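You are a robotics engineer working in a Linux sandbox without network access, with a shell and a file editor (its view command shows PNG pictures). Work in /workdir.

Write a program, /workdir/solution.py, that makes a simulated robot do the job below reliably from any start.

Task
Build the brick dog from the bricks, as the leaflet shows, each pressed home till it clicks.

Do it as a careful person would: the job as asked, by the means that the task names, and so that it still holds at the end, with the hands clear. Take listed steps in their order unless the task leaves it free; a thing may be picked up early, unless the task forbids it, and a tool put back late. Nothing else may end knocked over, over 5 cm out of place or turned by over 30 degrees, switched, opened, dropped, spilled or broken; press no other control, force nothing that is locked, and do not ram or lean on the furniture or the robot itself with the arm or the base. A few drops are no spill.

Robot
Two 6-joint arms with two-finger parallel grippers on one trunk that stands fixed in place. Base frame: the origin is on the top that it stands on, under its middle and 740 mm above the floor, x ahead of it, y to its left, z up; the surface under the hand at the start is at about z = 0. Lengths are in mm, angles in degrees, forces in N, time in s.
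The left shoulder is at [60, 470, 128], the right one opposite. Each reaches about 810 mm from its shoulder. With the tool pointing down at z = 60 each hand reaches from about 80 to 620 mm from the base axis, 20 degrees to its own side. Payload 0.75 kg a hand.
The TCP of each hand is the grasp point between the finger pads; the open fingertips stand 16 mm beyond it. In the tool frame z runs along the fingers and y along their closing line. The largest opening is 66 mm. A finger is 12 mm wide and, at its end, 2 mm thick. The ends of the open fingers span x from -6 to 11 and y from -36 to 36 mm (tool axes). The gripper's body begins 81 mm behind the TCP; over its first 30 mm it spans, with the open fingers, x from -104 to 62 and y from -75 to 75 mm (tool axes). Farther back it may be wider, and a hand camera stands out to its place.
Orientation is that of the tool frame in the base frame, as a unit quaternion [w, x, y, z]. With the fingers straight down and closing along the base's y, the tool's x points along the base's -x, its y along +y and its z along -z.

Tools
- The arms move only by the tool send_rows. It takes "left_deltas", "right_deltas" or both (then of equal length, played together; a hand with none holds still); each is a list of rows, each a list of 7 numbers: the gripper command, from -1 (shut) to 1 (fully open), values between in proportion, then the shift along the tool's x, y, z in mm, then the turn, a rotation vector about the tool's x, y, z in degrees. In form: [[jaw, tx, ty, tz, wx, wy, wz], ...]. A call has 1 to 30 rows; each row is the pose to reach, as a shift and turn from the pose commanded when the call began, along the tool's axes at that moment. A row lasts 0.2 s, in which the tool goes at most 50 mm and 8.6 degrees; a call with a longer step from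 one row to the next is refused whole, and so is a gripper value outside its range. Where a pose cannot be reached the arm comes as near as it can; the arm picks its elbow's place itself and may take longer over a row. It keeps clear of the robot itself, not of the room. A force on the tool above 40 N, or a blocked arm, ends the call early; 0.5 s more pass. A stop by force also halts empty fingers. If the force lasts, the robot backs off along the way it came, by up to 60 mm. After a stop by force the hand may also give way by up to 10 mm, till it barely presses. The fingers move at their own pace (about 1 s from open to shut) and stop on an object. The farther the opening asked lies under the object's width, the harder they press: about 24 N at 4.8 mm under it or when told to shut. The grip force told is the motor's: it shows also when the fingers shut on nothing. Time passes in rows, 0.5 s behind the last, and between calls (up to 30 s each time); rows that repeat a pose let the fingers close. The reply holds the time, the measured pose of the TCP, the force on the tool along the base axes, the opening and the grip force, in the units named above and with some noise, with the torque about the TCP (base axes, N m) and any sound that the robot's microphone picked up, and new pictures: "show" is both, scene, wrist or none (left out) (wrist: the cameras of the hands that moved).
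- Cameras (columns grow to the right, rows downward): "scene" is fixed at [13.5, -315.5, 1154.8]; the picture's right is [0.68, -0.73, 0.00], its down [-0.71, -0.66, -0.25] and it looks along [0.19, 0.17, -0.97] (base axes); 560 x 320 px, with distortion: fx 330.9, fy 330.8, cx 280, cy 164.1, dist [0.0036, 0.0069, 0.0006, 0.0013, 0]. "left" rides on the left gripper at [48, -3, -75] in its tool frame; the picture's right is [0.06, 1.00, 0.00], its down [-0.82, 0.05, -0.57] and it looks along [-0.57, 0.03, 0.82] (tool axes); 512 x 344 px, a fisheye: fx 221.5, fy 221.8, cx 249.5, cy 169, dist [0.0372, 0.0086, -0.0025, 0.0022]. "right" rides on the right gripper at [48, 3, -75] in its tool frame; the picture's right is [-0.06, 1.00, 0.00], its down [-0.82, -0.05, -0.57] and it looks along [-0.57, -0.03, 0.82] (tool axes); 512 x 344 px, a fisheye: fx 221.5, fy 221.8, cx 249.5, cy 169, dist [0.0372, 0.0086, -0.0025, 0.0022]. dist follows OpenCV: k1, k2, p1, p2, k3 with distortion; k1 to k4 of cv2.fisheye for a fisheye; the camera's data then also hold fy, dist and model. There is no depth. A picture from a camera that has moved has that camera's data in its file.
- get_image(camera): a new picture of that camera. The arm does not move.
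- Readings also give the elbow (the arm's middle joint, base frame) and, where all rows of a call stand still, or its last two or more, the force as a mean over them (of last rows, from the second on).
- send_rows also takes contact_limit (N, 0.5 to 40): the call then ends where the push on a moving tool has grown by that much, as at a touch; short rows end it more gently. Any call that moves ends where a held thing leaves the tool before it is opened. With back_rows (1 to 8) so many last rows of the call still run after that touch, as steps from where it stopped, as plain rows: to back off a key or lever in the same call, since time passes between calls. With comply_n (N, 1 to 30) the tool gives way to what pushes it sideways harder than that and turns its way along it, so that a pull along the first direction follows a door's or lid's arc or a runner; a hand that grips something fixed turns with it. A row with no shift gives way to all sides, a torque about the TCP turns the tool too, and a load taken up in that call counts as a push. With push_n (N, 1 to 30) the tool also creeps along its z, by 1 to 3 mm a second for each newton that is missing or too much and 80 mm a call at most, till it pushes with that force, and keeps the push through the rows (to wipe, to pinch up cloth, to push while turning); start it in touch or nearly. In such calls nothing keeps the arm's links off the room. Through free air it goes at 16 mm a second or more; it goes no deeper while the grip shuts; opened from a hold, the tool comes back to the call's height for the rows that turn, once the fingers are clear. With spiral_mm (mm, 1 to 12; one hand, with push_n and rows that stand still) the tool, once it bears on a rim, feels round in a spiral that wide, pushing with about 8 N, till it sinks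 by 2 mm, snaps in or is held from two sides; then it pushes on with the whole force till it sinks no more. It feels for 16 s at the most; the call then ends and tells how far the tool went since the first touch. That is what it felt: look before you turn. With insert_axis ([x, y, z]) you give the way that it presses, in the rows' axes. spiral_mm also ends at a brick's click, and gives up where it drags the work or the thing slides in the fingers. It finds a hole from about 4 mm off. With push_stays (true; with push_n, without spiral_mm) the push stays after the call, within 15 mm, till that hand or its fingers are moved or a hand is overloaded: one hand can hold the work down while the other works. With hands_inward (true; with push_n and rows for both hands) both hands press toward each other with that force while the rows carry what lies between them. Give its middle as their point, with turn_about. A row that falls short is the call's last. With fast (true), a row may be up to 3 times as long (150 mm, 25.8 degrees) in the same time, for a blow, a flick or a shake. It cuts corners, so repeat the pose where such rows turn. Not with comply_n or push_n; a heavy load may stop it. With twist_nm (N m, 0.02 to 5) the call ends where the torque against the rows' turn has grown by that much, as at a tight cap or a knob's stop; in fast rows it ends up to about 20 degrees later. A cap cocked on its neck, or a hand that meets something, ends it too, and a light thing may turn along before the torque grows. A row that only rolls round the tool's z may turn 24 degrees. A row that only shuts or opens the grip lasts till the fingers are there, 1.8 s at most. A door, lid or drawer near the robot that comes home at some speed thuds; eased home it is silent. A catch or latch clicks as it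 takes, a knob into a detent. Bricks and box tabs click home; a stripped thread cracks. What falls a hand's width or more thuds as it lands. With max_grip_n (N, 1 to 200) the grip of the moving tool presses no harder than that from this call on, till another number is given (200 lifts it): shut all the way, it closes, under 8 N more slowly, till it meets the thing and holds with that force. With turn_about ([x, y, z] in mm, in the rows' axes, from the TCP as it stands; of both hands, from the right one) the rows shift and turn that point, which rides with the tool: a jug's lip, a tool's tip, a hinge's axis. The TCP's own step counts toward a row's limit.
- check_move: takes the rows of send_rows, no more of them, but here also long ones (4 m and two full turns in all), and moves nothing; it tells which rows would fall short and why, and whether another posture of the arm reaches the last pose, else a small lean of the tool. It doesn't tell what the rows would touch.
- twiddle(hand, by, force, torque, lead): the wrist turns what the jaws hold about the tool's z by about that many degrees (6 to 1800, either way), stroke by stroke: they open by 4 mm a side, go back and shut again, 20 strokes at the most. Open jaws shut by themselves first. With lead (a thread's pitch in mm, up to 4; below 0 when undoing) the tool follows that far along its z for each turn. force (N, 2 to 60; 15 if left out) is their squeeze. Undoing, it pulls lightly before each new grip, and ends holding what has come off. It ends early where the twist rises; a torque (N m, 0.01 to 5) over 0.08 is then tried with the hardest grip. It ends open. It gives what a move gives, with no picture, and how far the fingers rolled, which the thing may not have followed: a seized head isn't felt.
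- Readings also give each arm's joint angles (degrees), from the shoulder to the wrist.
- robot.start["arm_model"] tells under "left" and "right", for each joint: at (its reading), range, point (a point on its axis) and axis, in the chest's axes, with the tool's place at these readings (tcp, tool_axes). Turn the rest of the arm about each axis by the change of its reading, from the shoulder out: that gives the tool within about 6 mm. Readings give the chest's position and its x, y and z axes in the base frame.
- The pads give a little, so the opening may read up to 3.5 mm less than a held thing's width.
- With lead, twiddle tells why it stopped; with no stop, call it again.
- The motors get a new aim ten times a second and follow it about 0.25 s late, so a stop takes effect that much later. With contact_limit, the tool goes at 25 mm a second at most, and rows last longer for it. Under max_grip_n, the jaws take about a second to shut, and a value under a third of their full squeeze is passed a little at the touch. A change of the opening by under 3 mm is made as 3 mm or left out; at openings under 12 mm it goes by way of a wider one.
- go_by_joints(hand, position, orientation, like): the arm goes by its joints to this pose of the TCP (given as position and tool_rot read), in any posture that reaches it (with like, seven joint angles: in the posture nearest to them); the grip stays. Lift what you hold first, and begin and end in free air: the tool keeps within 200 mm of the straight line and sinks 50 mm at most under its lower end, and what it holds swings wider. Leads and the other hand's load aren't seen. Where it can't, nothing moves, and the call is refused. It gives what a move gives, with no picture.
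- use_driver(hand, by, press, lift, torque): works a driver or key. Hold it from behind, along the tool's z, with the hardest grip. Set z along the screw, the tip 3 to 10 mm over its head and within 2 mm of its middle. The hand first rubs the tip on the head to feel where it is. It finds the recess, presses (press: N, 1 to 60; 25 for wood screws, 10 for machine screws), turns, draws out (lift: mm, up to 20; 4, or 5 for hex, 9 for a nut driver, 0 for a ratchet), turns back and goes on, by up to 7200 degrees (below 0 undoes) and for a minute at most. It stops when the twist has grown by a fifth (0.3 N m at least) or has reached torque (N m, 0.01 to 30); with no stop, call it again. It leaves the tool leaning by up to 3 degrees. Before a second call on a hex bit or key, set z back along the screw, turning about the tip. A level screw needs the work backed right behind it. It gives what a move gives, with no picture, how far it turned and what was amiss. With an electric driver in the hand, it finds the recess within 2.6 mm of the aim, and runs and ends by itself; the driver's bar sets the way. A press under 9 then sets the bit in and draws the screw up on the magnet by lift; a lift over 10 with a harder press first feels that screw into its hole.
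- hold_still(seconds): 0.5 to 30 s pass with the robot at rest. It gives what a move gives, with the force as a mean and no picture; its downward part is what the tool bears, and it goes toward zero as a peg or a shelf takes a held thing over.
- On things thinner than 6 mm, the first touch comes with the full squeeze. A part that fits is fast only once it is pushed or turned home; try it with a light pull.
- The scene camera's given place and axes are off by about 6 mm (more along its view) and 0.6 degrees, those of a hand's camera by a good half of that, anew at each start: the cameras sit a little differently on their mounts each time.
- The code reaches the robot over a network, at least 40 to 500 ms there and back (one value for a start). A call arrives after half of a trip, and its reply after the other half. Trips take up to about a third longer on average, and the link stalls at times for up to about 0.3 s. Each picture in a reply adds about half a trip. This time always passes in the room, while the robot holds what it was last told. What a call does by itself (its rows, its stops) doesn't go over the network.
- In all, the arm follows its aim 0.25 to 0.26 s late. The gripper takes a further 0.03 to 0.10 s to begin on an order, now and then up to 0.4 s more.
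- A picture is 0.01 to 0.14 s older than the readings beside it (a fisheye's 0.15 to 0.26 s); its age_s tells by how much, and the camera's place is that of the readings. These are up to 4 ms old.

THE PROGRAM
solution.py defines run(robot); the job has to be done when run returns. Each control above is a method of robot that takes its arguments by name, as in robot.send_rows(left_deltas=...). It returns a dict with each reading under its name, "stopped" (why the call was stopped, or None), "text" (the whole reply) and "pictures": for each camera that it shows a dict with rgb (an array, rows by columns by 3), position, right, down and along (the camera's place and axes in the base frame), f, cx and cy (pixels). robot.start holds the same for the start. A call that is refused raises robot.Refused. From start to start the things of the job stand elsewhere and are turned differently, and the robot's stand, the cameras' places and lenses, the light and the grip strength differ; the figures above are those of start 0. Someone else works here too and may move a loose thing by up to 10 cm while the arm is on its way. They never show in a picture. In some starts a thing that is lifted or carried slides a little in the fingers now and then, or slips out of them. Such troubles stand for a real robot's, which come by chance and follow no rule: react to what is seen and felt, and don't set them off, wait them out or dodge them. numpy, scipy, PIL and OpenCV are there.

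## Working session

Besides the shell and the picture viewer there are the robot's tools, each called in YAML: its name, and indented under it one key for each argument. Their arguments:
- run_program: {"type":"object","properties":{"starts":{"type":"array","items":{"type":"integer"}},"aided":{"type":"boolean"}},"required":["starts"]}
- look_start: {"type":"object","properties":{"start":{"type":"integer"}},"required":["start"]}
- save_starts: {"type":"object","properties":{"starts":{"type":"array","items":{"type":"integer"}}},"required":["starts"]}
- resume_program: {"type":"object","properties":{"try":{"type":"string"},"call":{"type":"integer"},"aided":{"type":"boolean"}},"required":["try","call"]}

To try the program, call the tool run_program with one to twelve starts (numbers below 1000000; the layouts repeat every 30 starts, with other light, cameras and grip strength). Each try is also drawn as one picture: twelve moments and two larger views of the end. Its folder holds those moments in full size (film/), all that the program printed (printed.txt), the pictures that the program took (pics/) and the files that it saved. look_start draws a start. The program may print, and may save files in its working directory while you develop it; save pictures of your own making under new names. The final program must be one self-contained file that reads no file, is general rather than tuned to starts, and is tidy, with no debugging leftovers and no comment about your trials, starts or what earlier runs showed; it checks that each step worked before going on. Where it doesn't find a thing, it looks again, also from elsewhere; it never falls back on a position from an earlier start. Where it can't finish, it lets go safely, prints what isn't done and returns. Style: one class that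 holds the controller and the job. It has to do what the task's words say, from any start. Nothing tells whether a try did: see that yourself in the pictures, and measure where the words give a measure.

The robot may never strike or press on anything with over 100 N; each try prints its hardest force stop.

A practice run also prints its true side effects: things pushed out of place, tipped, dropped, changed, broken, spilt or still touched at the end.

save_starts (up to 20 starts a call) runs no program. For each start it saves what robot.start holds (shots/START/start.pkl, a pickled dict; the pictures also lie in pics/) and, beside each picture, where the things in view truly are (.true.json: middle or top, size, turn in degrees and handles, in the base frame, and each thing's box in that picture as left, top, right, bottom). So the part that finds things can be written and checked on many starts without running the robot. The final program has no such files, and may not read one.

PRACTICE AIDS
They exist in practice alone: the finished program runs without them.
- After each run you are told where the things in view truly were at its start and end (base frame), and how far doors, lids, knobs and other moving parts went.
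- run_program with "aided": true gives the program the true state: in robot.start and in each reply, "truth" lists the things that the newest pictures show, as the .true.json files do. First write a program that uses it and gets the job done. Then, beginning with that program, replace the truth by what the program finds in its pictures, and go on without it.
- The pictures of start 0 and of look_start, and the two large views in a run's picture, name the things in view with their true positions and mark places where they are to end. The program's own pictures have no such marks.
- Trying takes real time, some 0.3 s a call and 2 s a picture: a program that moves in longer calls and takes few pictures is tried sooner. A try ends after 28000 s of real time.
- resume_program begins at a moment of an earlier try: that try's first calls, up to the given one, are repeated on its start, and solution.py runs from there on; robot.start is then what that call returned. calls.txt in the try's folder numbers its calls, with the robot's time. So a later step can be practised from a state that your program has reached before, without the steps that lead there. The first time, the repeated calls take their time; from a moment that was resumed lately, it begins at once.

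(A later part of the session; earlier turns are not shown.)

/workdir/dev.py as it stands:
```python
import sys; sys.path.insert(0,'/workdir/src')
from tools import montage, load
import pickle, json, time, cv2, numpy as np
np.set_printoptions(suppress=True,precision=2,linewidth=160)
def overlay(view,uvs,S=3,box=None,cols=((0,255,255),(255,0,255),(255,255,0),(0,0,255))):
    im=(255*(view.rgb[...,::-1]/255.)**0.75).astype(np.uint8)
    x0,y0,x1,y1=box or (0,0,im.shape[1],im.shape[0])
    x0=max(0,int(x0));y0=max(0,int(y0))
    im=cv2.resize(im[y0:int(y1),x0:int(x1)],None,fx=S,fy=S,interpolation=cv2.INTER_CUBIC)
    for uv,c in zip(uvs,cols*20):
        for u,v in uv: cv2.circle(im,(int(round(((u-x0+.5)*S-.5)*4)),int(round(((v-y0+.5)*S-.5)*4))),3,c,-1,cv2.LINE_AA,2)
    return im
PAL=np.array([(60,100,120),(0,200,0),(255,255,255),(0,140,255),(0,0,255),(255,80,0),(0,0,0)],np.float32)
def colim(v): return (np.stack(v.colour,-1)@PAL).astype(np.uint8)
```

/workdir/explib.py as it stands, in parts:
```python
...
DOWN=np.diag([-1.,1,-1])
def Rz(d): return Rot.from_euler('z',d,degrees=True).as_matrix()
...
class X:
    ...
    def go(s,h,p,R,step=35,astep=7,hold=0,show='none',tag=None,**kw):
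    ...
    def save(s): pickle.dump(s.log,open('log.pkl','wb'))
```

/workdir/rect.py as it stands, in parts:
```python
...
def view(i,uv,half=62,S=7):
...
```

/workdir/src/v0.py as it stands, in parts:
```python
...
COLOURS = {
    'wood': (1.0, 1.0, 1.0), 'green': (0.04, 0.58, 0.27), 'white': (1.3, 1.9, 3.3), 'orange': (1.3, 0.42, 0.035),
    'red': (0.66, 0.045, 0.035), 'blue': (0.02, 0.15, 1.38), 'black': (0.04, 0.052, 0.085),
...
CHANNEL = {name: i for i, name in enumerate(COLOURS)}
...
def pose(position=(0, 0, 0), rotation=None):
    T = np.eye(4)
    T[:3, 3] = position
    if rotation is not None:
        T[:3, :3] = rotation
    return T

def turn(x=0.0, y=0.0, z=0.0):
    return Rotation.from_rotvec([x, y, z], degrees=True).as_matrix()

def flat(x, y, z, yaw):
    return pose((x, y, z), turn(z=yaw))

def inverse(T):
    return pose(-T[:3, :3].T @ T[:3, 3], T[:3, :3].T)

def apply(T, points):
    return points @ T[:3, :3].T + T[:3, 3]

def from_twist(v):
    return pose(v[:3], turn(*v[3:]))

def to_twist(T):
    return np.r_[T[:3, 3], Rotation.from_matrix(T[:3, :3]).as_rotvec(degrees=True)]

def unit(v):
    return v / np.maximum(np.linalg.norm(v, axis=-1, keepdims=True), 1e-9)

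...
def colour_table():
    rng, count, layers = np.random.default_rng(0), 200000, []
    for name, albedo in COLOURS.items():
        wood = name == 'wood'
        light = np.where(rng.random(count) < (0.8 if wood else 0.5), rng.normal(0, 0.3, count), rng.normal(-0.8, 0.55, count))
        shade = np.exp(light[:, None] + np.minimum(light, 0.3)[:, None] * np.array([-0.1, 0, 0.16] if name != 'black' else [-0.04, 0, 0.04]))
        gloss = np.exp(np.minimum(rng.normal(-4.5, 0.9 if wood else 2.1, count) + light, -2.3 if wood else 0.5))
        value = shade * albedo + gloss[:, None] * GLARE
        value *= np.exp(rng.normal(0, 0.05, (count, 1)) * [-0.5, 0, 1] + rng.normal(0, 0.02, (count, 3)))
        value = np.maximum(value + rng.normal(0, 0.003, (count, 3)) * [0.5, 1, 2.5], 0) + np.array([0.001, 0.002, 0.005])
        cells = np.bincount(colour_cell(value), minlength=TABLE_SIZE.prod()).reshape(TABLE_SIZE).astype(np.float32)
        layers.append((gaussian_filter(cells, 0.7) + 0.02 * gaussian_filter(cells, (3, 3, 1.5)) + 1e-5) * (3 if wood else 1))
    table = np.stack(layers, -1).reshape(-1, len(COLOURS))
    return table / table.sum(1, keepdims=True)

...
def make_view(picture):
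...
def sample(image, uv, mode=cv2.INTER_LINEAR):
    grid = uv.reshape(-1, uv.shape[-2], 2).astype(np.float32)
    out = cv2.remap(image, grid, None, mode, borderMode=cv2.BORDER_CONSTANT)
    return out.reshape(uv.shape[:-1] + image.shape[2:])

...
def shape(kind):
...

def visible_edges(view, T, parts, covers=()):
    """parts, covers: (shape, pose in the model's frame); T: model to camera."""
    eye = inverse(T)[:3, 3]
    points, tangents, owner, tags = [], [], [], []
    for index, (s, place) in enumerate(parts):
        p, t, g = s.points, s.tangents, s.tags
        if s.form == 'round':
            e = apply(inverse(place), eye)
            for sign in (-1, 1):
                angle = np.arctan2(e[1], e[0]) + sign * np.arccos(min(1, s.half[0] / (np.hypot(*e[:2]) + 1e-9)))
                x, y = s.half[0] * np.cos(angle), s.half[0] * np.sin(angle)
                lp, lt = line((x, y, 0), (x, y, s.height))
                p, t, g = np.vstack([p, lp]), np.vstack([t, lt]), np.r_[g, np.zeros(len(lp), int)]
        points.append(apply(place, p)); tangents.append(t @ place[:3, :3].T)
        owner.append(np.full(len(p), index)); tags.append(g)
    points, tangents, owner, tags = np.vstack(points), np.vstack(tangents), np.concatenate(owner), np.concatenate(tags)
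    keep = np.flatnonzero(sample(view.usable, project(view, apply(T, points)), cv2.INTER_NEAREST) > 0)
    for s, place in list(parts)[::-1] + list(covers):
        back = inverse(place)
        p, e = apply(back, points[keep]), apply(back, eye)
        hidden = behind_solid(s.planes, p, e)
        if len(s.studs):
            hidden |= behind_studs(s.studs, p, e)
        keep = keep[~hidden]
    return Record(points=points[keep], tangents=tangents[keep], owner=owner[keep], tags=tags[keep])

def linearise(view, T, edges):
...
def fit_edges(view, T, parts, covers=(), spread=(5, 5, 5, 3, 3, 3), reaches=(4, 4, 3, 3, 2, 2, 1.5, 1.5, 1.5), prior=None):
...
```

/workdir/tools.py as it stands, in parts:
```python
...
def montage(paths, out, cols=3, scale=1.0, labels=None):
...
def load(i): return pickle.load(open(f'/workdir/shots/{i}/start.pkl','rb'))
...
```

View /workdir/tmp/a.png

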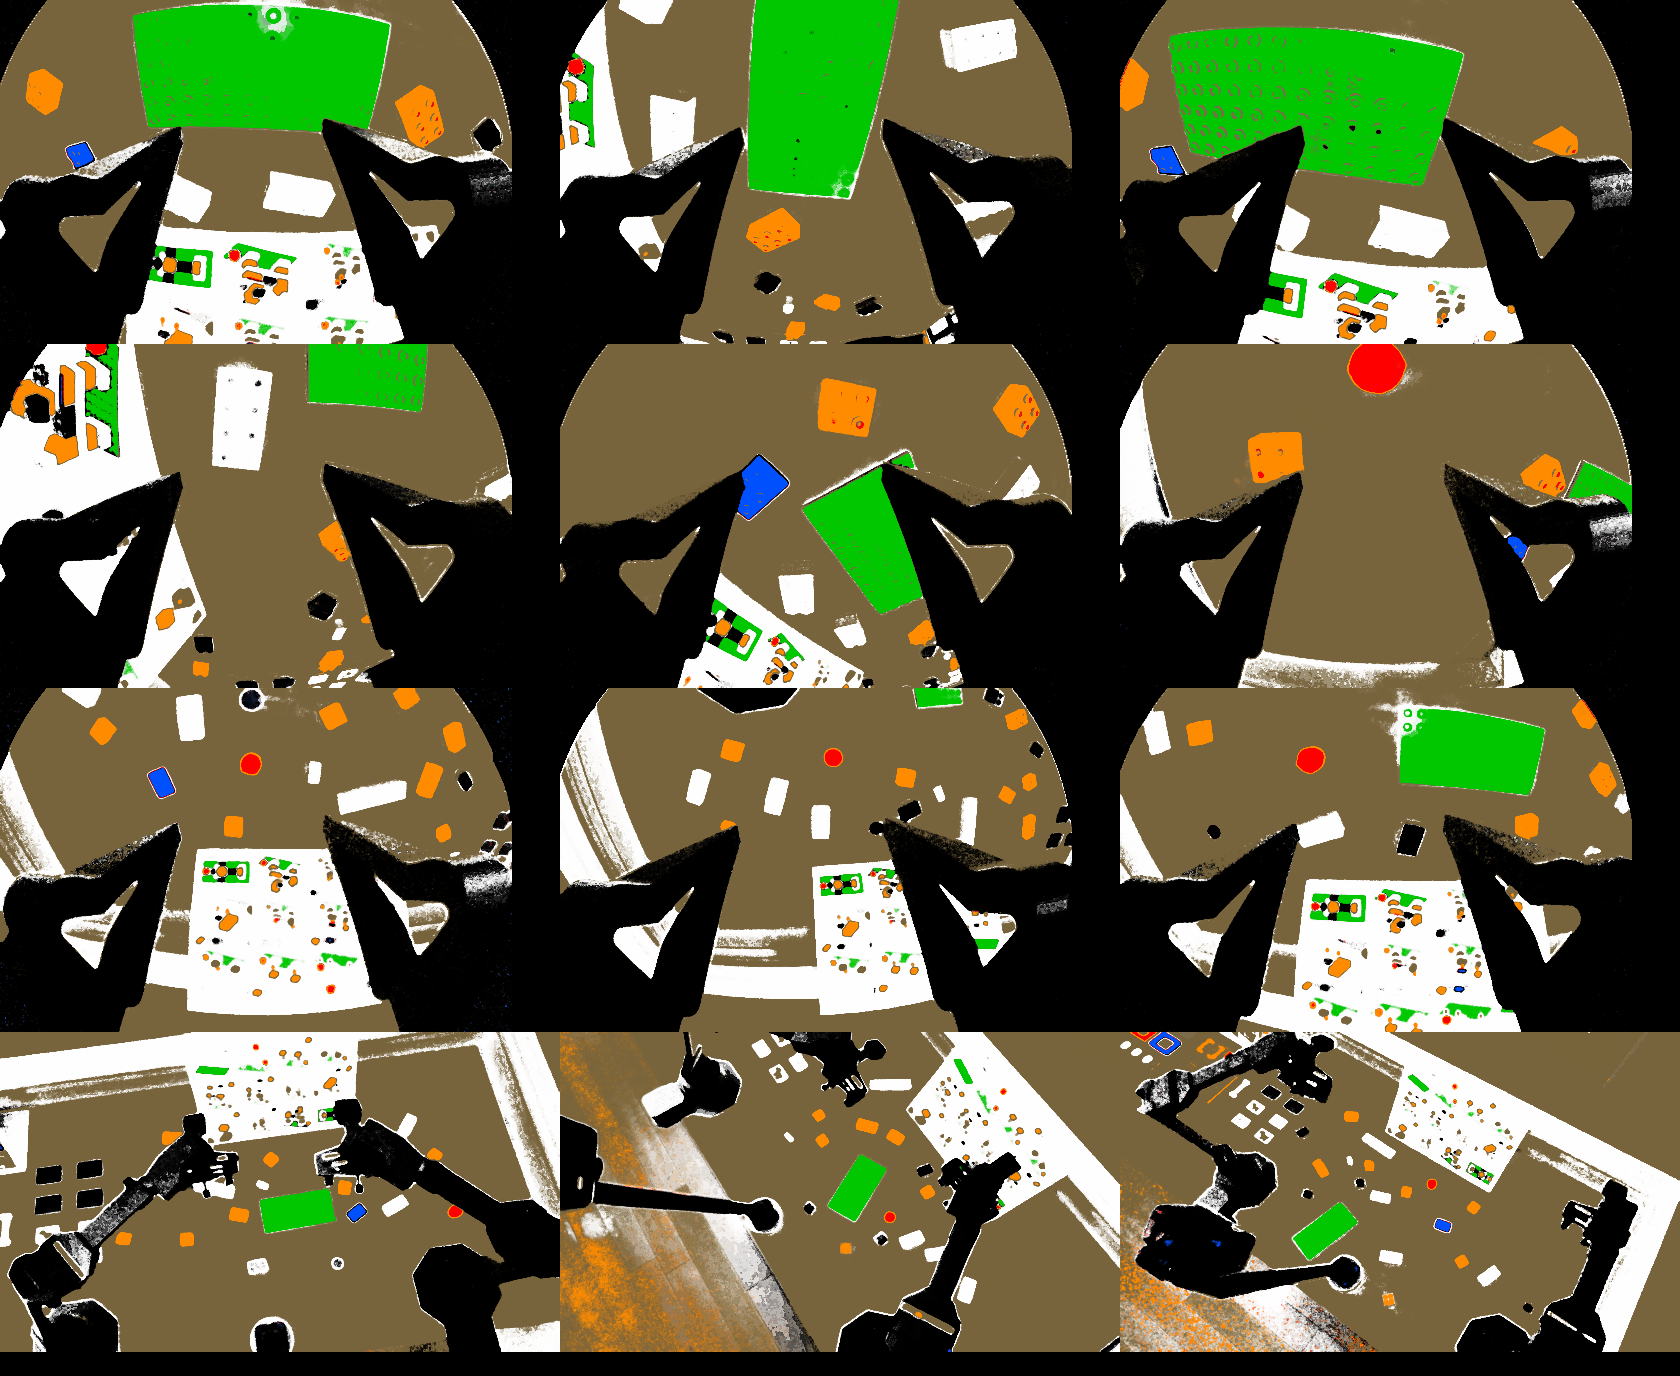

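```bash
cd /workdir; python3 - <<'E'
s=open('src/v0.py').read()
s=s.replace("-2.3 if wood","-1.7 if wood").replace("0.9 if wood else 2.1","1.2 if wood else 2.1").replace("(0.04, 0.58, 0.27)","(0.04, 0.58, 0.22)")
s+='''
def first_colour(parts, eye, directions):
    nearest, colour = np.full(len(directions), np.inf), np.zeros(len(directions), int)
    for s, place in parts:
        back = inverse(place)
        at_eye = s.planes[:, :3] @ apply(back, eye) - s.planes[:, 3]
        slope = directions @ back[:3, :3].T @ s.planes[:, :3].T
        reach = -at_eye / np.where(np.abs(slope) < 1e-9, 1e-9, slope)
        enter, leave = np.where(slope < 0, reach, 0).max(1), np.where(slope >= 0, reach, np.inf).min(1)
        hit = (enter < leave) & (enter < nearest)
        nearest[hit], colour[hit] = enter[hit], CHANNEL.get(s.colour, -1)
    return colour

def colour_borders(view, T, parts, covers=()):
    edges = visible_edges(view, T, parts, covers, studs=False)
    eye = inverse(T)[:3, 3]
    side = unit(np.cross(edges.points - eye, edges.tangents)) * 0.8
    plus, minus = (first_colour(list(parts) + list(covers), eye, edges.points + s - eye) for s in (side, -side))
    keep = (plus != minus) & (plus >= 0) & (minus >= 0)
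    return Record(points=edges.points[keep], tangents=edges.tangents[keep], plus=plus[keep], minus=minus[keep])

def nearest_borders(view, uv, normal, borders, reach):
    width = 6
    s = np.arange(-reach - width, reach + width + 1.0)
    path = uv[:, None] + s[:, None] * normal[:, None]
    rows = np.arange(len(uv))
    chances = np.stack([sample(c, path) for c in view.colour]) * sample(view.usable, path, cv2.INTER_NEAREST)
    ahead, behind = chances[borders.plus, rows], chances[borders.minus, rows]
    total = np.cumsum(np.c_[np.zeros(len(uv)), ahead - behind], 1)
    k = np.arange(width, len(s) - width + 1)
    merit = np.minimum(total[:, k + width] - total[:, k], total[:, k] * -1 + total[:, k - width]) / width
    place = s[k] - 0.5
    best = (merit * np.exp(-0.5 * (place / (1.2 * reach)) ** 2)).argmax(1)
    return place[best], np.clip(merit[rows, best], 0, 1)

def solve_step(A, offset, trust, stiffness, drift, reach):
    step = np.zeros(6)
    for scale in (reach, reach / 2, reach / 3):
        w = trust / (1 + ((offset - A @ step) / scale) ** 2) ** 2
        H = A.T @ (A * w[:, None]) + stiffness
        step = np.linalg.solve(H, A.T @ (w * offset) - stiffness @ drift)
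    return step, H

def fit_borders(view, T, parts, covers=(), spread=(10, 10, 5, 2, 2, 5), reaches=(30, 20, 12, 8, 5, 5)):
    start, stiffness = T, np.diag(1 / np.array(spread, float) ** 2)
    for index, reach in enumerate(reaches):
        if index % 2 == 0:
            borders = colour_borders(view, T, parts, covers)
        if len(borders.points) < 8:
            return Record(T=T, match=0.0)
        uv, normal, A, _ = linearise(view, T, borders)
        offset, trust = nearest_borders(view, uv, normal, borders, reach)
        step, _ = solve_step(A, offset, trust / reach, stiffness, to_twist(inverse(start) @ T), reach)
        T = T @ from_twist(step)
    return Record(T=T, match=float(np.mean(trust * np.exp(-0.5 * ((offset - A @ step) / 2) ** 2))))
'''
s=s.replace("def visible_edges(view, T, parts, covers=()):","def visible_edges(view, T, parts, covers=(), studs=True):")
s=s.replace("        p, t, g = s.points, s.tangents, s.tags\n","        use = (s.tags == 0) | studs\n        p, t, g = s.points[use], s.tangents[use], s.tags[use]\n")
open('src/v0.py','w').write(s)
E
cat > t1.py <<'E'
from dev import *; from v0 import *
L=pickle.load(open('runs/005_start0/log.pkl','rb'))[1:]
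parts=[(shape('base'),np.eye(4))]
W=flat(302,-206,0,89); ims=[]
def qR(q): return Rotation.from_quat([*q[1:],q[0]]).as_matrix()
for i,l in enumerate(L[:22]):
    if i==17: W=flat(321,-269,0,89)
    v=make_view(l['reply']['pictures']['right'])
    T0=inverse(v.camera)@W
    t=time.time()
    b=fit_borders(v,T0,parts)
    f=fit_edges(v,b.T,parts,spread=(20,20,20,9,9,9))
    true=W@inverse(f.T); r=l['reply']
    tool=pose(r['right_position'],qR(r['right_tool_rot'])); M=inverse(tool)@v.camera
    tt=true@inverse(M)
    print(f"{l['tag']:10s} {b.match:.2f} {f.match:.2f}",'tcp err',tt[:3,3]-tool[:3,3],to_twist(true@inverse(v.camera))[3:],round(time.time()-t,2),to_twist(inverse(b.T)@f.T))
E
python3 t1.py
```

```text
plate0     0.61 0.63 tcp err [ 4.07 -5.67  3.14] [-2.68  0.12  3.8 ] 0.08 [ 0.14 -0.31  0.25  0.15  0.33 -0.17]
plate-45   0.72 0.65 tcp err [ 3.28 -6.34  3.31] [-2.68  0.16  3.87] 0.06 [ 0.51 -0.36 -0.12  1.09  0.63 -0.09]
plate-90   0.79 0.64 tcp err [ 2.43 -5.98  3.61] [-2.71  0.33  3.97] 0.06 [-0.56  0.03 -1.01  0.19  0.67 -0.14]
plate-135  0.73 0.63 tcp err [ 2.51 -5.34  3.36] [-2.68  0.71  3.93] 0.07 [ 0.11  0.22 -0.47  0.18  0.77  0.13]
plate-90   0.73 0.63 tcp err [ 2.38 -6.16  3.45] [-2.74  0.25  3.95] 0.06 [-0.05 -0.05 -0.73  0.36  0.74 -0.14]
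plate-45   0.73 0.65 tcp err [ 3.18 -6.17  3.49] [-2.73  0.09  3.85] 0.07 [ 0.84 -0.43 -0.26  0.85  0.94 -0.26]
plate0     0.64 0.63 tcp err [ 4.2  -5.71  3.03] [-2.62  0.18  3.82] 0.08 [-0.21 -0.55  0.12  0.27 -0.15  0.15]
plate45    0.69 0.60 tcp err [ 4.02 -4.45  2.76] [-2.63 -0.19  3.78] 0.07 [-0.18 -0.31 -0.24 -0.08 -0.38  0.17]
plate90    0.76 0.62 tcp err [ 4.22 -3.64  2.89] [-2.62  0.34  3.84] 0.07 [-0.35  0.01  0.49  0.41 -0.18  0.07]
plate135   0.70 0.63 tcp err [ 3.8  -3.68  2.83] [-2.65  0.76  3.88] 0.07 [-0.06  0.03  0.78  0.5  -0.1  -0.1 ]
plate170   0.66 0.64 tcp err [ 2.58 -4.12  3.2 ] [-2.71  0.65  3.64] 0.07 [ 0.22  0.15  0.01  0.06  0.28 -0.08]
plate135   0.71 0.62 tcp err [ 3.57 -3.69  3.05] [-2.66  0.66  3.93] 0.07 [-0.44  0.09  0.76  0.27 -0.5  -0.15]
plate90    0.77 0.60 tcp err [ 4.29 -3.79  2.69] [-2.61  0.24  3.79] 0.06 [-0.03 -0.17  0.56  0.77 -0.    0.1 ]
plate45    0.69 0.59 tcp err [ 4.32 -4.29  3.02] [-2.66 -0.2   3.79] 0.06 [-0.33 -0.38 -0.2  -0.   -0.61  0.13]
plate0     0.65 0.62 tcp err [ 4.42 -5.59  2.86] [-2.65  0.2   3.84] 0.07 [-0.54 -0.63  0.02  0.61 -0.54  0.24]
platez200  0.76 0.50 tcp err [ 2.62 -4.37  4.98] [-2.85 -0.05  3.29] 0.07 [-0.35 -0.05 -2.5   0.37  0.26 -0.15]
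platez140  0.77 0.57 tcp err [ 3.53 -4.88  3.48] [-2.9  -0.04  3.52] 0.07 [ 0.05 -0.52 -0.48  0.61  0.02  0.1 ]
platez50   0.70 0.66 tcp err [  7.16 -13.33   3.2 ] [-2.44  0.6   3.97] 0.1 [ 0.03 -0.11  0.31 -0.66  0.16 -0.13]
platez140  0.79 0.60 tcp err [ 4.89 -5.55  3.68] [-2.65  0.55  3.68] 0.08 [-0.24 -0.4  -0.18 -0.36 -0.26 -0.  ]
platez200  0.79 0.51 tcp err [ 4.49 -4.82  4.04] [-2.79  0.46  3.32] 0.07 [-0.47 -0.32 -0.48  0.17 -0.7  -0.01]
tilt-20    0.80 0.70 tcp err [ 5.14 -5.49  3.75] [-3.43 -0.34  3.15] 0.06 [-0.2   0.09  0.68 -0.15 -0.32  0.11]
tilt20     0.67 0.50 tcp err [ 5.29 -5.68  3.96] [-1.64  0.88  3.93] 0.08 [ 0.15 -0.12  1.22 -0.05 -0.11 -0.07]
```

```bash
cd /workdir; cat >> explib.py <<'E'
def Rquat(R):
    q=Rot.from_matrix(R).as_quat(); return [float(q[3]),float(q[0]),float(q[1]),float(q[2])]
def sync(s,h,p,R):
    s.last=s.r.go_by_joints(hand=h,position=[float(v) for v in p],orientation=Rquat(R),like=list(s.last[h+'_joint angles']))
    s.cmd[h]=(np.array(p,float),R); s.log.append(dict(tag='sync',hand=h,cmd=s.cmd[h],reply=s.last))
X.sync=sync
E
cat explib.py > solution.py; cat >> solution.py <<'E'
def run(robot):
    import io,contextlib
    x=X(robot)
    x.sync('left',[250,250,200],DOWN); print(x.last['text'])
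    x.sync('right',[330,-480,150],Rz(-40)@DOWN)
    with contextlib.redirect_stdout(io.StringIO()):
      for h in('left','right'):
        for w in (66,50,32,16,0,66):
            x.jaw[h]=w/33-1
            x.go(h,*x.cmd[h],hold=5,show='wrist',tag=f'jaw{w}')
      for P in ([300,-206,90],[400,-60,130],[160,-300,60]):
        P=np.array(P,float)
        x.go('right',P,DOWN,hold=2,tag='at')
        for ax in range(3):
            off=0
            for d in [1]*6+[-1]*12+[1]*6:
                off+=d*(1.5 if ax==2 else 1)
                x.go('right',P+np.eye(3)[ax]*off,DOWN,hold=1,tag=f'ax{ax}')
        for ax in range(3):
            for a in (1,2,3,1,-1,-3,0):
                x.go('right',P,Rot.from_rotvec(np.eye(3)[ax]*a,degrees=True).as_matrix()@DOWN,hold=1,tag=f'rot{ax}')
    x.save()
E
```

```text
(no output)
```

run_program:
  starts: [0]

```text
start 0: the program ran to its end; ended at 325 s after 296 calls; force stops 0; side effects: none; picture: runs/006_start0/film.png
truly, at the start (base frame, mm): green base plate middle [302.0, -206.0, 5.0], turned 89.0 degrees; white two-by-four brick middle [417.0, -166.0, 12.0], turned 79.0 degrees; white two-by-four brick middle [180.0, -271.0, 12.0], turned 28.0 degrees; red round brick middle [248.0, -575.0, 12.0], turned -33.0 degrees; orange two-by-two brick middle [161.0, -353.0, 12.0], turned -154.0 degrees; orange two-by-two brick middle [300.0, -417.0, 12.0], turned 51.0 degrees; white two-by-eight brick middle [100.0, -116.0, 12.0], turned 19.0 degrees; orange two-by-two brick middle [314.0, -637.0, 12.0], turned -177.0 degrees; black two-by-three brick middle [162.0, 131.0, 12.0], turned 53.0 degrees; orange two-by-three brick middle [327.0, -61.0, 12.0], turned 41.0 degrees; orange two-by-two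 sloped brick middle [240.0, 117.0, 12.0], turned 65.0 degrees; blue two-by-three building plate middle [389.0, -401.0, 5.0], turned -170.0 degrees; white one-by-two brick middle [303.0, 122.0, 12.0], turned -92.0 degrees; white two-by-four brick middle [423.0, -288.0, 12.0], turned -121.0 degrees; orange two-by-four brick middle [282.0, 270.0, 12.0], turned 83.0 degrees; black round plate middle [178.0, -500.0, 5.0], turned 95.0 degrees
truly, at the end (base frame, mm): green base plate middle [302.0, -206.0, 5.0], turned 89.0 degrees; white two-by-four brick middle [417.0, -166.0, 12.0], turned 79.0 degrees; white two-by-four brick middle [180.0, -271.0, 12.0], turned 28.0 degrees; red round brick middle [248.0, -575.0, 12.0], turned -33.0 degrees; orange two-by-two brick middle [161.0, -353.0, 12.0], turned -154.0 degrees; orange two-by-two brick middle [300.0, -417.0, 12.0], turned 51.0 degrees; white two-by-eight brick middle [100.0, -116.0, 12.0], turned 19.0 degrees; orange two-by-two brick middle [314.0, -637.0, 12.0], turned -177.0 degrees; black two-by-three brick middle [162.0, 131.0, 12.0], turned 53.0 degrees; orange two-by-three brick middle [327.0, -61.0, 12.0], turned 41.0 degrees; orange two-by-two sloped brick middle [240.0, 117.0, 12.0], turned 65.0 degrees; blue two-by-three building plate middle [389.0, -401.0, 5.0], turned -170.0 degrees; white one-by-two brick middle [303.0, 122.0, 12.0], turned -92.0 degrees; white two-by-four brick middle [423.0, -288.0, 12.0], turned -121.0 degrees; orange two-by-four brick middle [282.0, 270.0, 12.0], turned 83.0 degrees; black round plate middle [178.0, -500.0, 5.0], turned 95.0 degrees
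t: 1.6
left_position: [249.8, 248.7, 194.6]
left_tool_rot: [-0.007, -0.002, 1.0, 0.009]
left_wrist_force: [3.8, -6.1, 3.6]
left_torque: [0.21, 0.27, 0.01]
left_grip_width: 65.9
left_grasp_force: 0.1
left_joint angles: [49.4, -11.5, 0.0, 109.1, 0.0, 83.7, 49.5]
left_elbow: [58.9, 471.0, 433.8]
right_position: [298.7, -188.9, 299.1]
right_tool_rot: [-0.004, -0.003, 1.0, -0.005]
right_wrist_force: [0.0, 0.1, -0.2]
right_torque: [0.09, 0.09, 0.02]
right_grip_width: 65.9
right_grasp_force: 0.2
right_joint angles: [49.6, 4.2, 0.0, 71.2, 0.1, 105.4, 49.3]
right_elbow: [113.0, -408.1, 423.0]
chest position: [-0.0, 0.1, 128.0]
chest axes: [[1.0, 0.0, 0.0], [0.0, 1.0, 0.0], [0.0, 0.0, 1.0]]
```

```bash
cd /workdir; cat >> dev.py <<'E'
from scipy.spatial.transform import Rotation
def qR(q): return Rotation.from_quat([*q[1:],q[0]]).as_matrix()
E
cat > t4.py <<'E'
from dev import *; from v0 import *
from scipy.optimize import least_squares
L=pickle.load(open('runs/006_start0/log.pkl','rb'))
L5=pickle.load(open('runs/005_start0/log.pkl','rb'))+pickle.load(open('runs/004_start0/log.pkl','rb'))
for i in (0,3):
  for h in('left','right'): print(load(i)['arm_model'][h])
def chain(m,q,par=None):
    T=np.eye(4); P=[];A=[]
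    for k in (0,1,3,4,5,6):
        a=unit(np.array(m['axis'][k])); p=np.array(m['point'][k])+[0,0,128]
        P.append(apply(T,p));A.append(T[:3,:3]@a)
        R=turn(*(a*(q[k]-m['at'][k]))); T=T@pose(p-R@p,R)
    return T@pose(np.array(m['tcp'])+[0,0,128],Rotation.from_matrix(np.array(m['tool_axes']).T).as_matrix()),np.array(P),np.array(A)
m=load(0)['arm_model']['right']; E=[]
for l in L+L5:
    r=l['reply']; T,_,_=chain(m,r['right_joint angles']); E.append(to_twist(inverse(T)@pose(r['right_position'],qR(r['right_tool_rot']))))
print('fk err',np.mean(E,0),np.std(E,0),np.abs(E).max(0))
def ik(T,q):
    q=np.array(q,float)
    for _ in range(6):
        F,P,A=chain(m,q); J=np.r_[np.cross(A,F[:3,3]-P).T*np.pi/180,A.T]
        q[[0,1,3,4,5,6]]+=np.linalg.solve(J,np.r_[T[:3,3]-F[:3,3],to_twist(T@inverse(F))[3:]])
    return q,J
out=[]
for l in L[14:]:
    r=l['reply']; q,J=ik(pose(r['right_position'],qR(r['right_tool_rot'])),r['right_joint angles']); qc,_=ik(pose(*l['cmd']),q)
    tau=J.T@np.r_[np.array(r['right_wrist_force'])/1000*180/np.pi,r['right_torque']]
    out.append((l['tag'],(qc-q)[[0,1,3,4,5,6]],tau,np.array(r['right_position']),l['cmd'][0],q))
for o in out[:25:2]+out[49:73:2]+out[73:94:2]: print(o[0],o[4],o[3],o[1],o[2])
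D=np.array([o[1] for o in out]);Tq=np.array([o[2] for o in out])
for j in range(6):
    c=np.polyfit(D[:,j],Tq[:,j],1); print(j,c,np.std(Tq[:,j]-np.polyval(c,D[:,j])).round(3),[np.percentile(D[k*94:k*94+94,j],[2,98]) for k in range(3)])
montage([l['reply']['pictures'][l['hand']]['rgb'][...,::-1].copy() for l in [L[i] for i in(2,4,6,8,10,12)]],'tmp/a.png',3)
E
python3 t4.py
```

```text
{'at': [52.63, 19.35, 0.0, 67.46, 0.02, 94.1, 52.23], 'range': [[-175.0, 175.0], [-104.0, 70.0], [0.0, 0.0], [2.0, 178.0], [-175.0, 175.0], [-105.0, 126.0], [-175.0, 175.0]], 'point': [[60.0, 470.0, -48.0], [60.0, 470.0, 0.0], [60.0, 470.0, 0.0], [154.4, 346.4, 263.4], [275.7, 187.7, 274.5], [336.3, 108.3, 280.0], [335.2, 109.6, 175.3]], 'axis': [[0.0, 0.0, -1.0], [0.7947, 0.607, 0.0], [0.0, 0.0, 0.0], [0.7947, 0.607, 0.0], [-0.6061, 0.7935, -0.0556], [0.7947, 0.607, -0.0003], [0.0099, -0.0126, 0.9999]], 'slides': [False, False, False, False, False, False, False], 'tcp': [334.4, 110.8, 80.3], 'tool_axes': [[-0.9999, 0.006, 0.0092], [0.0061, 0.9999, 0.0125], [-0.0091, 0.0126, -0.9999]]}
{'at': [49.62, 4.18, 0.0, 71.16, 0.08, 105.45, 49.27], 'range': [[-175.0, 175.0], [-104.0, 70.0], [0.0, 0.0], [2.0, 178.0], [-175.0, 175.0], [-105.0, 126.0], [-175.0, 175.0]], 'point': [[60.0, -470.0, -48.0], [60.0, -470.0, 0.0], [60.0, -470.0, 0.0], [112.6, -408.1, 294.9], [238.0, -260.7, 345.5], [300.7, -187.0, 370.8], [299.6, -188.0, 266.1]], 'axis': [[0.0, 0.0, 1.0], [-0.7618, 0.6478, 0.0], [0.0, 0.0, 0.0], [-0.7618, 0.6478, 0.0], [0.6267, 0.737, 0.253], [-0.762, 0.6475, 0.0014], [-0.01, -0.0096, -0.9999]], 'slides': [False, False, False, False, False, False, False], 'tcp': [298.7, -188.9, 171.1], 'tool_axes': [[-0.9999, -0.0057, 0.0092], [-0.0058, 0.9999, -0.0096], [-0.0092, -0.0096, -0.9999]]}
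{'at': [-0.13, -3.78, 0.0, 99.25, 0.0, 85.48, -0.17], 'range': [[-175.0, 175.0], [-104.0, 70.0], [0.0, 0.0], [2.0, 178.0], [-175.0, 175.0], [-105.0, 126.0], [-175.0, 175.0]], 'point': [[60.0, 470.0, -48.0], [60.0, 470.0, 0.0], [60.0, 470.0, 0.0], [99.7, 470.1, 303.3], [298.7, 470.5, 284.2], [398.3, 470.8, 274.7], [396.5, 470.8, 170.0]], 'axis': [[0.0, 0.0, -1.0], [-0.0023, 1.0, 0.0], [0.0, 0.0, 0.0], [-0.0023, 1.0, 0.0], [-0.9954, -0.0023, 0.0953], [-0.0023, 1.0, 0.0], [0.0167, 0.0001, 0.9999]], 'slides': [False, False, False, False, False, False, False], 'tcp': [395.0, 470.8, 75.0], 'tool_axes': [[-0.9999, -0.0002, 0.0159], [-0.0002, 1.0, -0.0001], [-0.0159, -0.0001, -0.9999]]}
{'at': [21.6, -24.86, 0.0, 95.41, -0.03, 110.12, 21.48], 'range': [[-175.0, 175.0], [-104.0, 70.0], [0.0, 0.0], [2.0, 178.0], [-175.0, 175.0], [-105.0, 126.0], [-175.0, 175.0]], 'point': [[60.0, -470.0, -48.0], [60.0, -470.0, 0.0], [60.0, -470.0, 0.0], [-7.0, -496.5, 297.3], [168.3, -427.1, 363.9], [256.0, -392.4, 397.1], [254.9, -392.9, 292.4]], 'axis': [[0.0, 0.0, 1.0], [-0.3681, 0.9298, 0.0], [0.0, 0.0, 0.0], [-0.3681, 0.9298, 0.0], [0.8768, 0.3471, 0.3329], [-0.3679, 0.9298, -0.0004], [-0.0109, -0.0048, -0.9999]], 'slides': [False, False, False, False, False, False, False], 'tcp': [253.9, -393.4, 197.4], 'tool_axes': [[-0.9999, -0.0011, 0.0101], [-0.0012, 1.0, -0.0048], [-0.0101, -0.0048, -0.9999]]}
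fk err [-0.02 -0.01 -0.01 -0.    0.01 -0.  ] [0.23 0.22 0.27 0.06 0.06 0.06] [0.79 0.67 0.77 0.16 0.2  0.15]
at [ 300. -206.   90.] [ 295.7 -209.9   85.4] [-0.06  0.01 -1.01 -0.05  0.02 -0.27] [-0.18  0.67  3.26  0.05  1.75  0.06]
ax0 [ 302. -206.   90.] [ 296.8 -209.1   85.4] [-0.26  0.02 -1.01 -0.05  0.02 -0.12] [-0.2   0.59  3.08  0.01  1.62  0.05]
ax0 [ 304. -206.   90.] [ 299.7 -208.4   84.7] [-0.22 -0.23 -0.83 -0.05  0.09 -0.09] [0.33 0.84 2.96 0.34 1.36 0.09]
ax0 [ 306. -206.   90.] [ 301.3 -208.4   84.3] [-0.27 -0.22 -0.93 -0.04  0.18 -0.14] [-0.22  0.9   3.5  -0.01  1.7   0.05]
ax0 [ 304. -206.   90.] [ 301.5 -208.2   84.4] [-0.03 -0.49 -0.55 -0.04  0.06  0.1 ] [-0.18  0.04  0.13  0.02  0.12  0.03]
ax0 [ 302. -206.   90.] [ 301.3 -208.1   84.3] [ 0.17 -0.72 -0.27 -0.04  0.01  0.3 ] [-0.22 -0.31 -1.17 -0.08 -0.55 -0.  ]
ax0 [ 300. -206.   90.] [ 299.5 -206.4   84.1] [ 0.01 -0.97  0.03 -0.05 -0.03  0.26] [-0.02 -0.8  -2.07  0.1  -1.01  0.04]
ax0 [ 298. -206.   90.] [ 297.8 -206.7   83.3] [ 0.04 -1.18  0.14  0.02 -0.17  0.26] [-0.17 -0.24 -2.59 -0.03 -1.49  0.02]
ax0 [ 296. -206.   90.] [ 295.8 -207.    82.3] [ 0.08 -1.43  0.24 -0.   -0.35  0.2 ] [-0.19 -0.14 -2.47 -0.09 -1.43 -0.01]
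ax0 [ 294. -206.   90.] [ 294.  -207.3   80.8] [ 0.14 -1.55  0.07 -0.01 -0.06  0.26] [-0.01 -0.27 -3.41  0.06 -1.97  0.02]
ax0 [ 296. -206.   90.] [ 294.  -207.4   80.9] [-0.09 -1.3  -0.24 -0.01 -0.    0.03] [-0.09  1.25  0.52  0.05 -0.37  0.06]
ax0 [ 298. -206.   90.] [ 294.5 -207.7   81.2] [-0.24 -1.06 -0.49 -0.    0.01 -0.12] [ 0.18  0.73  0.02  0.16 -0.48  0.04]
ax0 [ 300. -206.   90.] [ 296.6 -209.    81.7] [-0.08 -0.86 -0.64  0.01 -0.04  0.03] [-0.08  0.8   1.77  0.03  0.66  0.05]
ax2 [ 300.  -206.    91.5] [ 298.  -209.5   84. ] [ 0.08 -0.74 -0.63  0.12  0.06  0.26] [-0.24  1.04  2.57 -0.13  0.99 -0.01]
ax2 [ 300.  -206.    94.5] [ 296.8 -209.8   84.9] [ 0.03 -0.97 -0.77  0.01  0.04  0.26] [ 0.13  1.37  1.82  0.03  0.31 -0.03]
ax2 [ 300.  -206.    97.5] [ 297.1 -209.7   87.1] [ 0.01 -1.12 -0.74  0.09  0.07  0.2 ] [0.14 1.36 1.62 0.09 0.2  0.02]
ax2 [ 300.  -206.    97.5] [ 296.9 -209.7   87.7] [ 0.03 -1.1  -0.65 -0.   -0.12  0.26] [-0.33  0.89  0.06 -0.16 -0.27  0.02]
ax2 [ 300.  -206.    94.5] [ 298.  -208.7   87.9] [ 0.   -0.85 -0.29  0.11 -0.33  0.18] [ 0.14  0.31 -0.6   0.1  -0.37  0.04]
ax2 [ 300.  -206.    91.5] [ 299.4 -207.    87.2] [ 0.01 -0.6  -0.12  0.05 -0.01  0.22] [ 0.27 -0.94 -1.88  0.13 -0.59 -0.01]
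ax2 [ 300.  -206.    88.5] [ 299.2 -207.1   86. ] [ 0.04 -0.37 -0.05 -0.03 -0.23  0.28] [-0.01 -0.9  -1.81 -0.05 -0.59 -0.03]
ax2 [ 300.  -206.    85.5] [ 299.5 -206.8   83.9] [-0.   -0.32  0.08  0.06 -0.33  0.2 ] [ 0.13 -1.53 -1.54  0.09 -0.08  0.02]
ax2 [ 300.  -206.    82.5] [ 299.5 -206.7   82. ] [-0.01 -0.24  0.21  0.06 -0.54  0.19] [ 0.19 -1.55 -1.38  0.08  0.03 -0.03]
ax2 [ 300.  -206.    82.5] [ 299.6 -206.7   79.2] [-0.   -0.49 -0.05  0.06 -0.03  0.2 ] [ 0.16 -1.02 -1.61  0.08 -0.71  0.02]
ax2 [ 300.  -206.    85.5] [ 298.4 -208.1   79.1] [-0.03 -0.7  -0.45  0.13  0.17  0.14] [ 0.1   0.32  0.12  0.06 -0.28  0.  ]
ax2 [ 300.  -206.    88.5] [ 297.3 -209.2   79.4] [-0.02 -1.05 -0.57  0.1  -0.01  0.16] [0.1  1.41 1.84 0.05 0.33 0.  ]
rot0 [ 300. -206.   90.] [ 298.2 -207.    81.1] [-0.15 -1.29 -0.19  0.09  0.04  0.05] [ 0.03 -0.24 -3.37 -0.04 -1.91  0.01]
rot0 [ 300. -206.   90.] [ 298.6 -206.8   80.3] [-0.15 -1.45 -0.15  0.15  0.12 -0.2 ] [ 0.09 -0.13 -3.11  0.12 -1.8  -0.  ]
rot0 [ 300. -206.   90.] [ 297.3 -209.    84.6] [ 0.06 -0.22 -0.87 -0.11  0.34 -0.25] [-0.49  0.22  1.93 -0.13  1.04  0.02]
rot0 [ 300. -206.   90.] [ 298.7 -207.5   81.3] [-0.18 -1.24 -0.22  0.37  0.06 -0.46] [ 0.14 -0.13 -3.27 -0.07 -1.96 -0.04]
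rot1 [ 300. -206.   90.] [ 296.7 -209.8   82.9] [-0.06 -0.41 -0.99  0.17  0.3  -0.11] [ 0.23  1.08  2.51 -0.06  0.91 -0.01]
rot1 [ 300. -206.   90.] [ 299.2 -207.    84. ] [ 0.14 -0.98  0.01 -0.25 -0.18  0.03] [-0.36 -0.06 -2.33 -0.02 -1.33  0.03]
rot1 [ 300. -206.   90.] [ 299.6 -207.4   81.7] [ 0.25 -1.25 -0.1  -0.31  0.07  0.37] [ 0.05 -0.08 -3.46  0.07 -2.06  0.01]
rot2 [ 300. -206.   90.] [ 297.4 -208.9   85. ] [-0.11 -0.39 -0.55  0.22 -0.12 -0.29] [0.03 0.45 2.96 0.08 1.55 0.04]
rot2 [ 300. -206.   90.] [ 297.6 -208.6   85.2] [-0.08 -0.39 -0.52  0.15 -0.07 -0.74] [-0.39 -0.09  1.09 -0.05  0.86  0.05]
rot2 [ 300. -206.   90.] [ 297.8 -208.5   85.3] [-0.1  -0.37 -0.52  0.21 -0.02 -0.22] [-0.16  0.09  1.37 -0.04  0.93  0.01]
rot2 [ 300. -206.   90.] [ 298.  -208.5   85.3] [-0.03 -0.44 -0.43  0.12 -0.11 -0.43] [-0.18  0.04 -0.11 -0.05  0.05  0.04]
0 [-0.54 -0.04] 0.223 [array([-0.26,  0.21]), array([-0.24,  0.2 ]), array([-0.43,  0.29])]
1 [0.55 0.68] 1.029 [array([-1.53, -0.06]), array([-2.19, -0.26]), array([-0.92,  0.17])]
2 [-5.38 -2.11] 1.581 [array([-1.01,  0.26]), array([-1.2 ,  0.28]), array([-0.88,  0.23])]
3 [-0.12  0.02] 0.127 [array([-0.18,  0.21]), array([-0.15,  0.33]), array([-0.33,  0.31])]
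4 [ 3.61 -0.08] 1.692 [array([-0.39,  0.34]), array([-0.41,  0.42]), array([-0.36,  0.35])]
5 [-0.01  0.01] 0.031 [array([-0.43,  0.36]), array([-0.39,  0.23]), array([-0.69,  0.39])]
```

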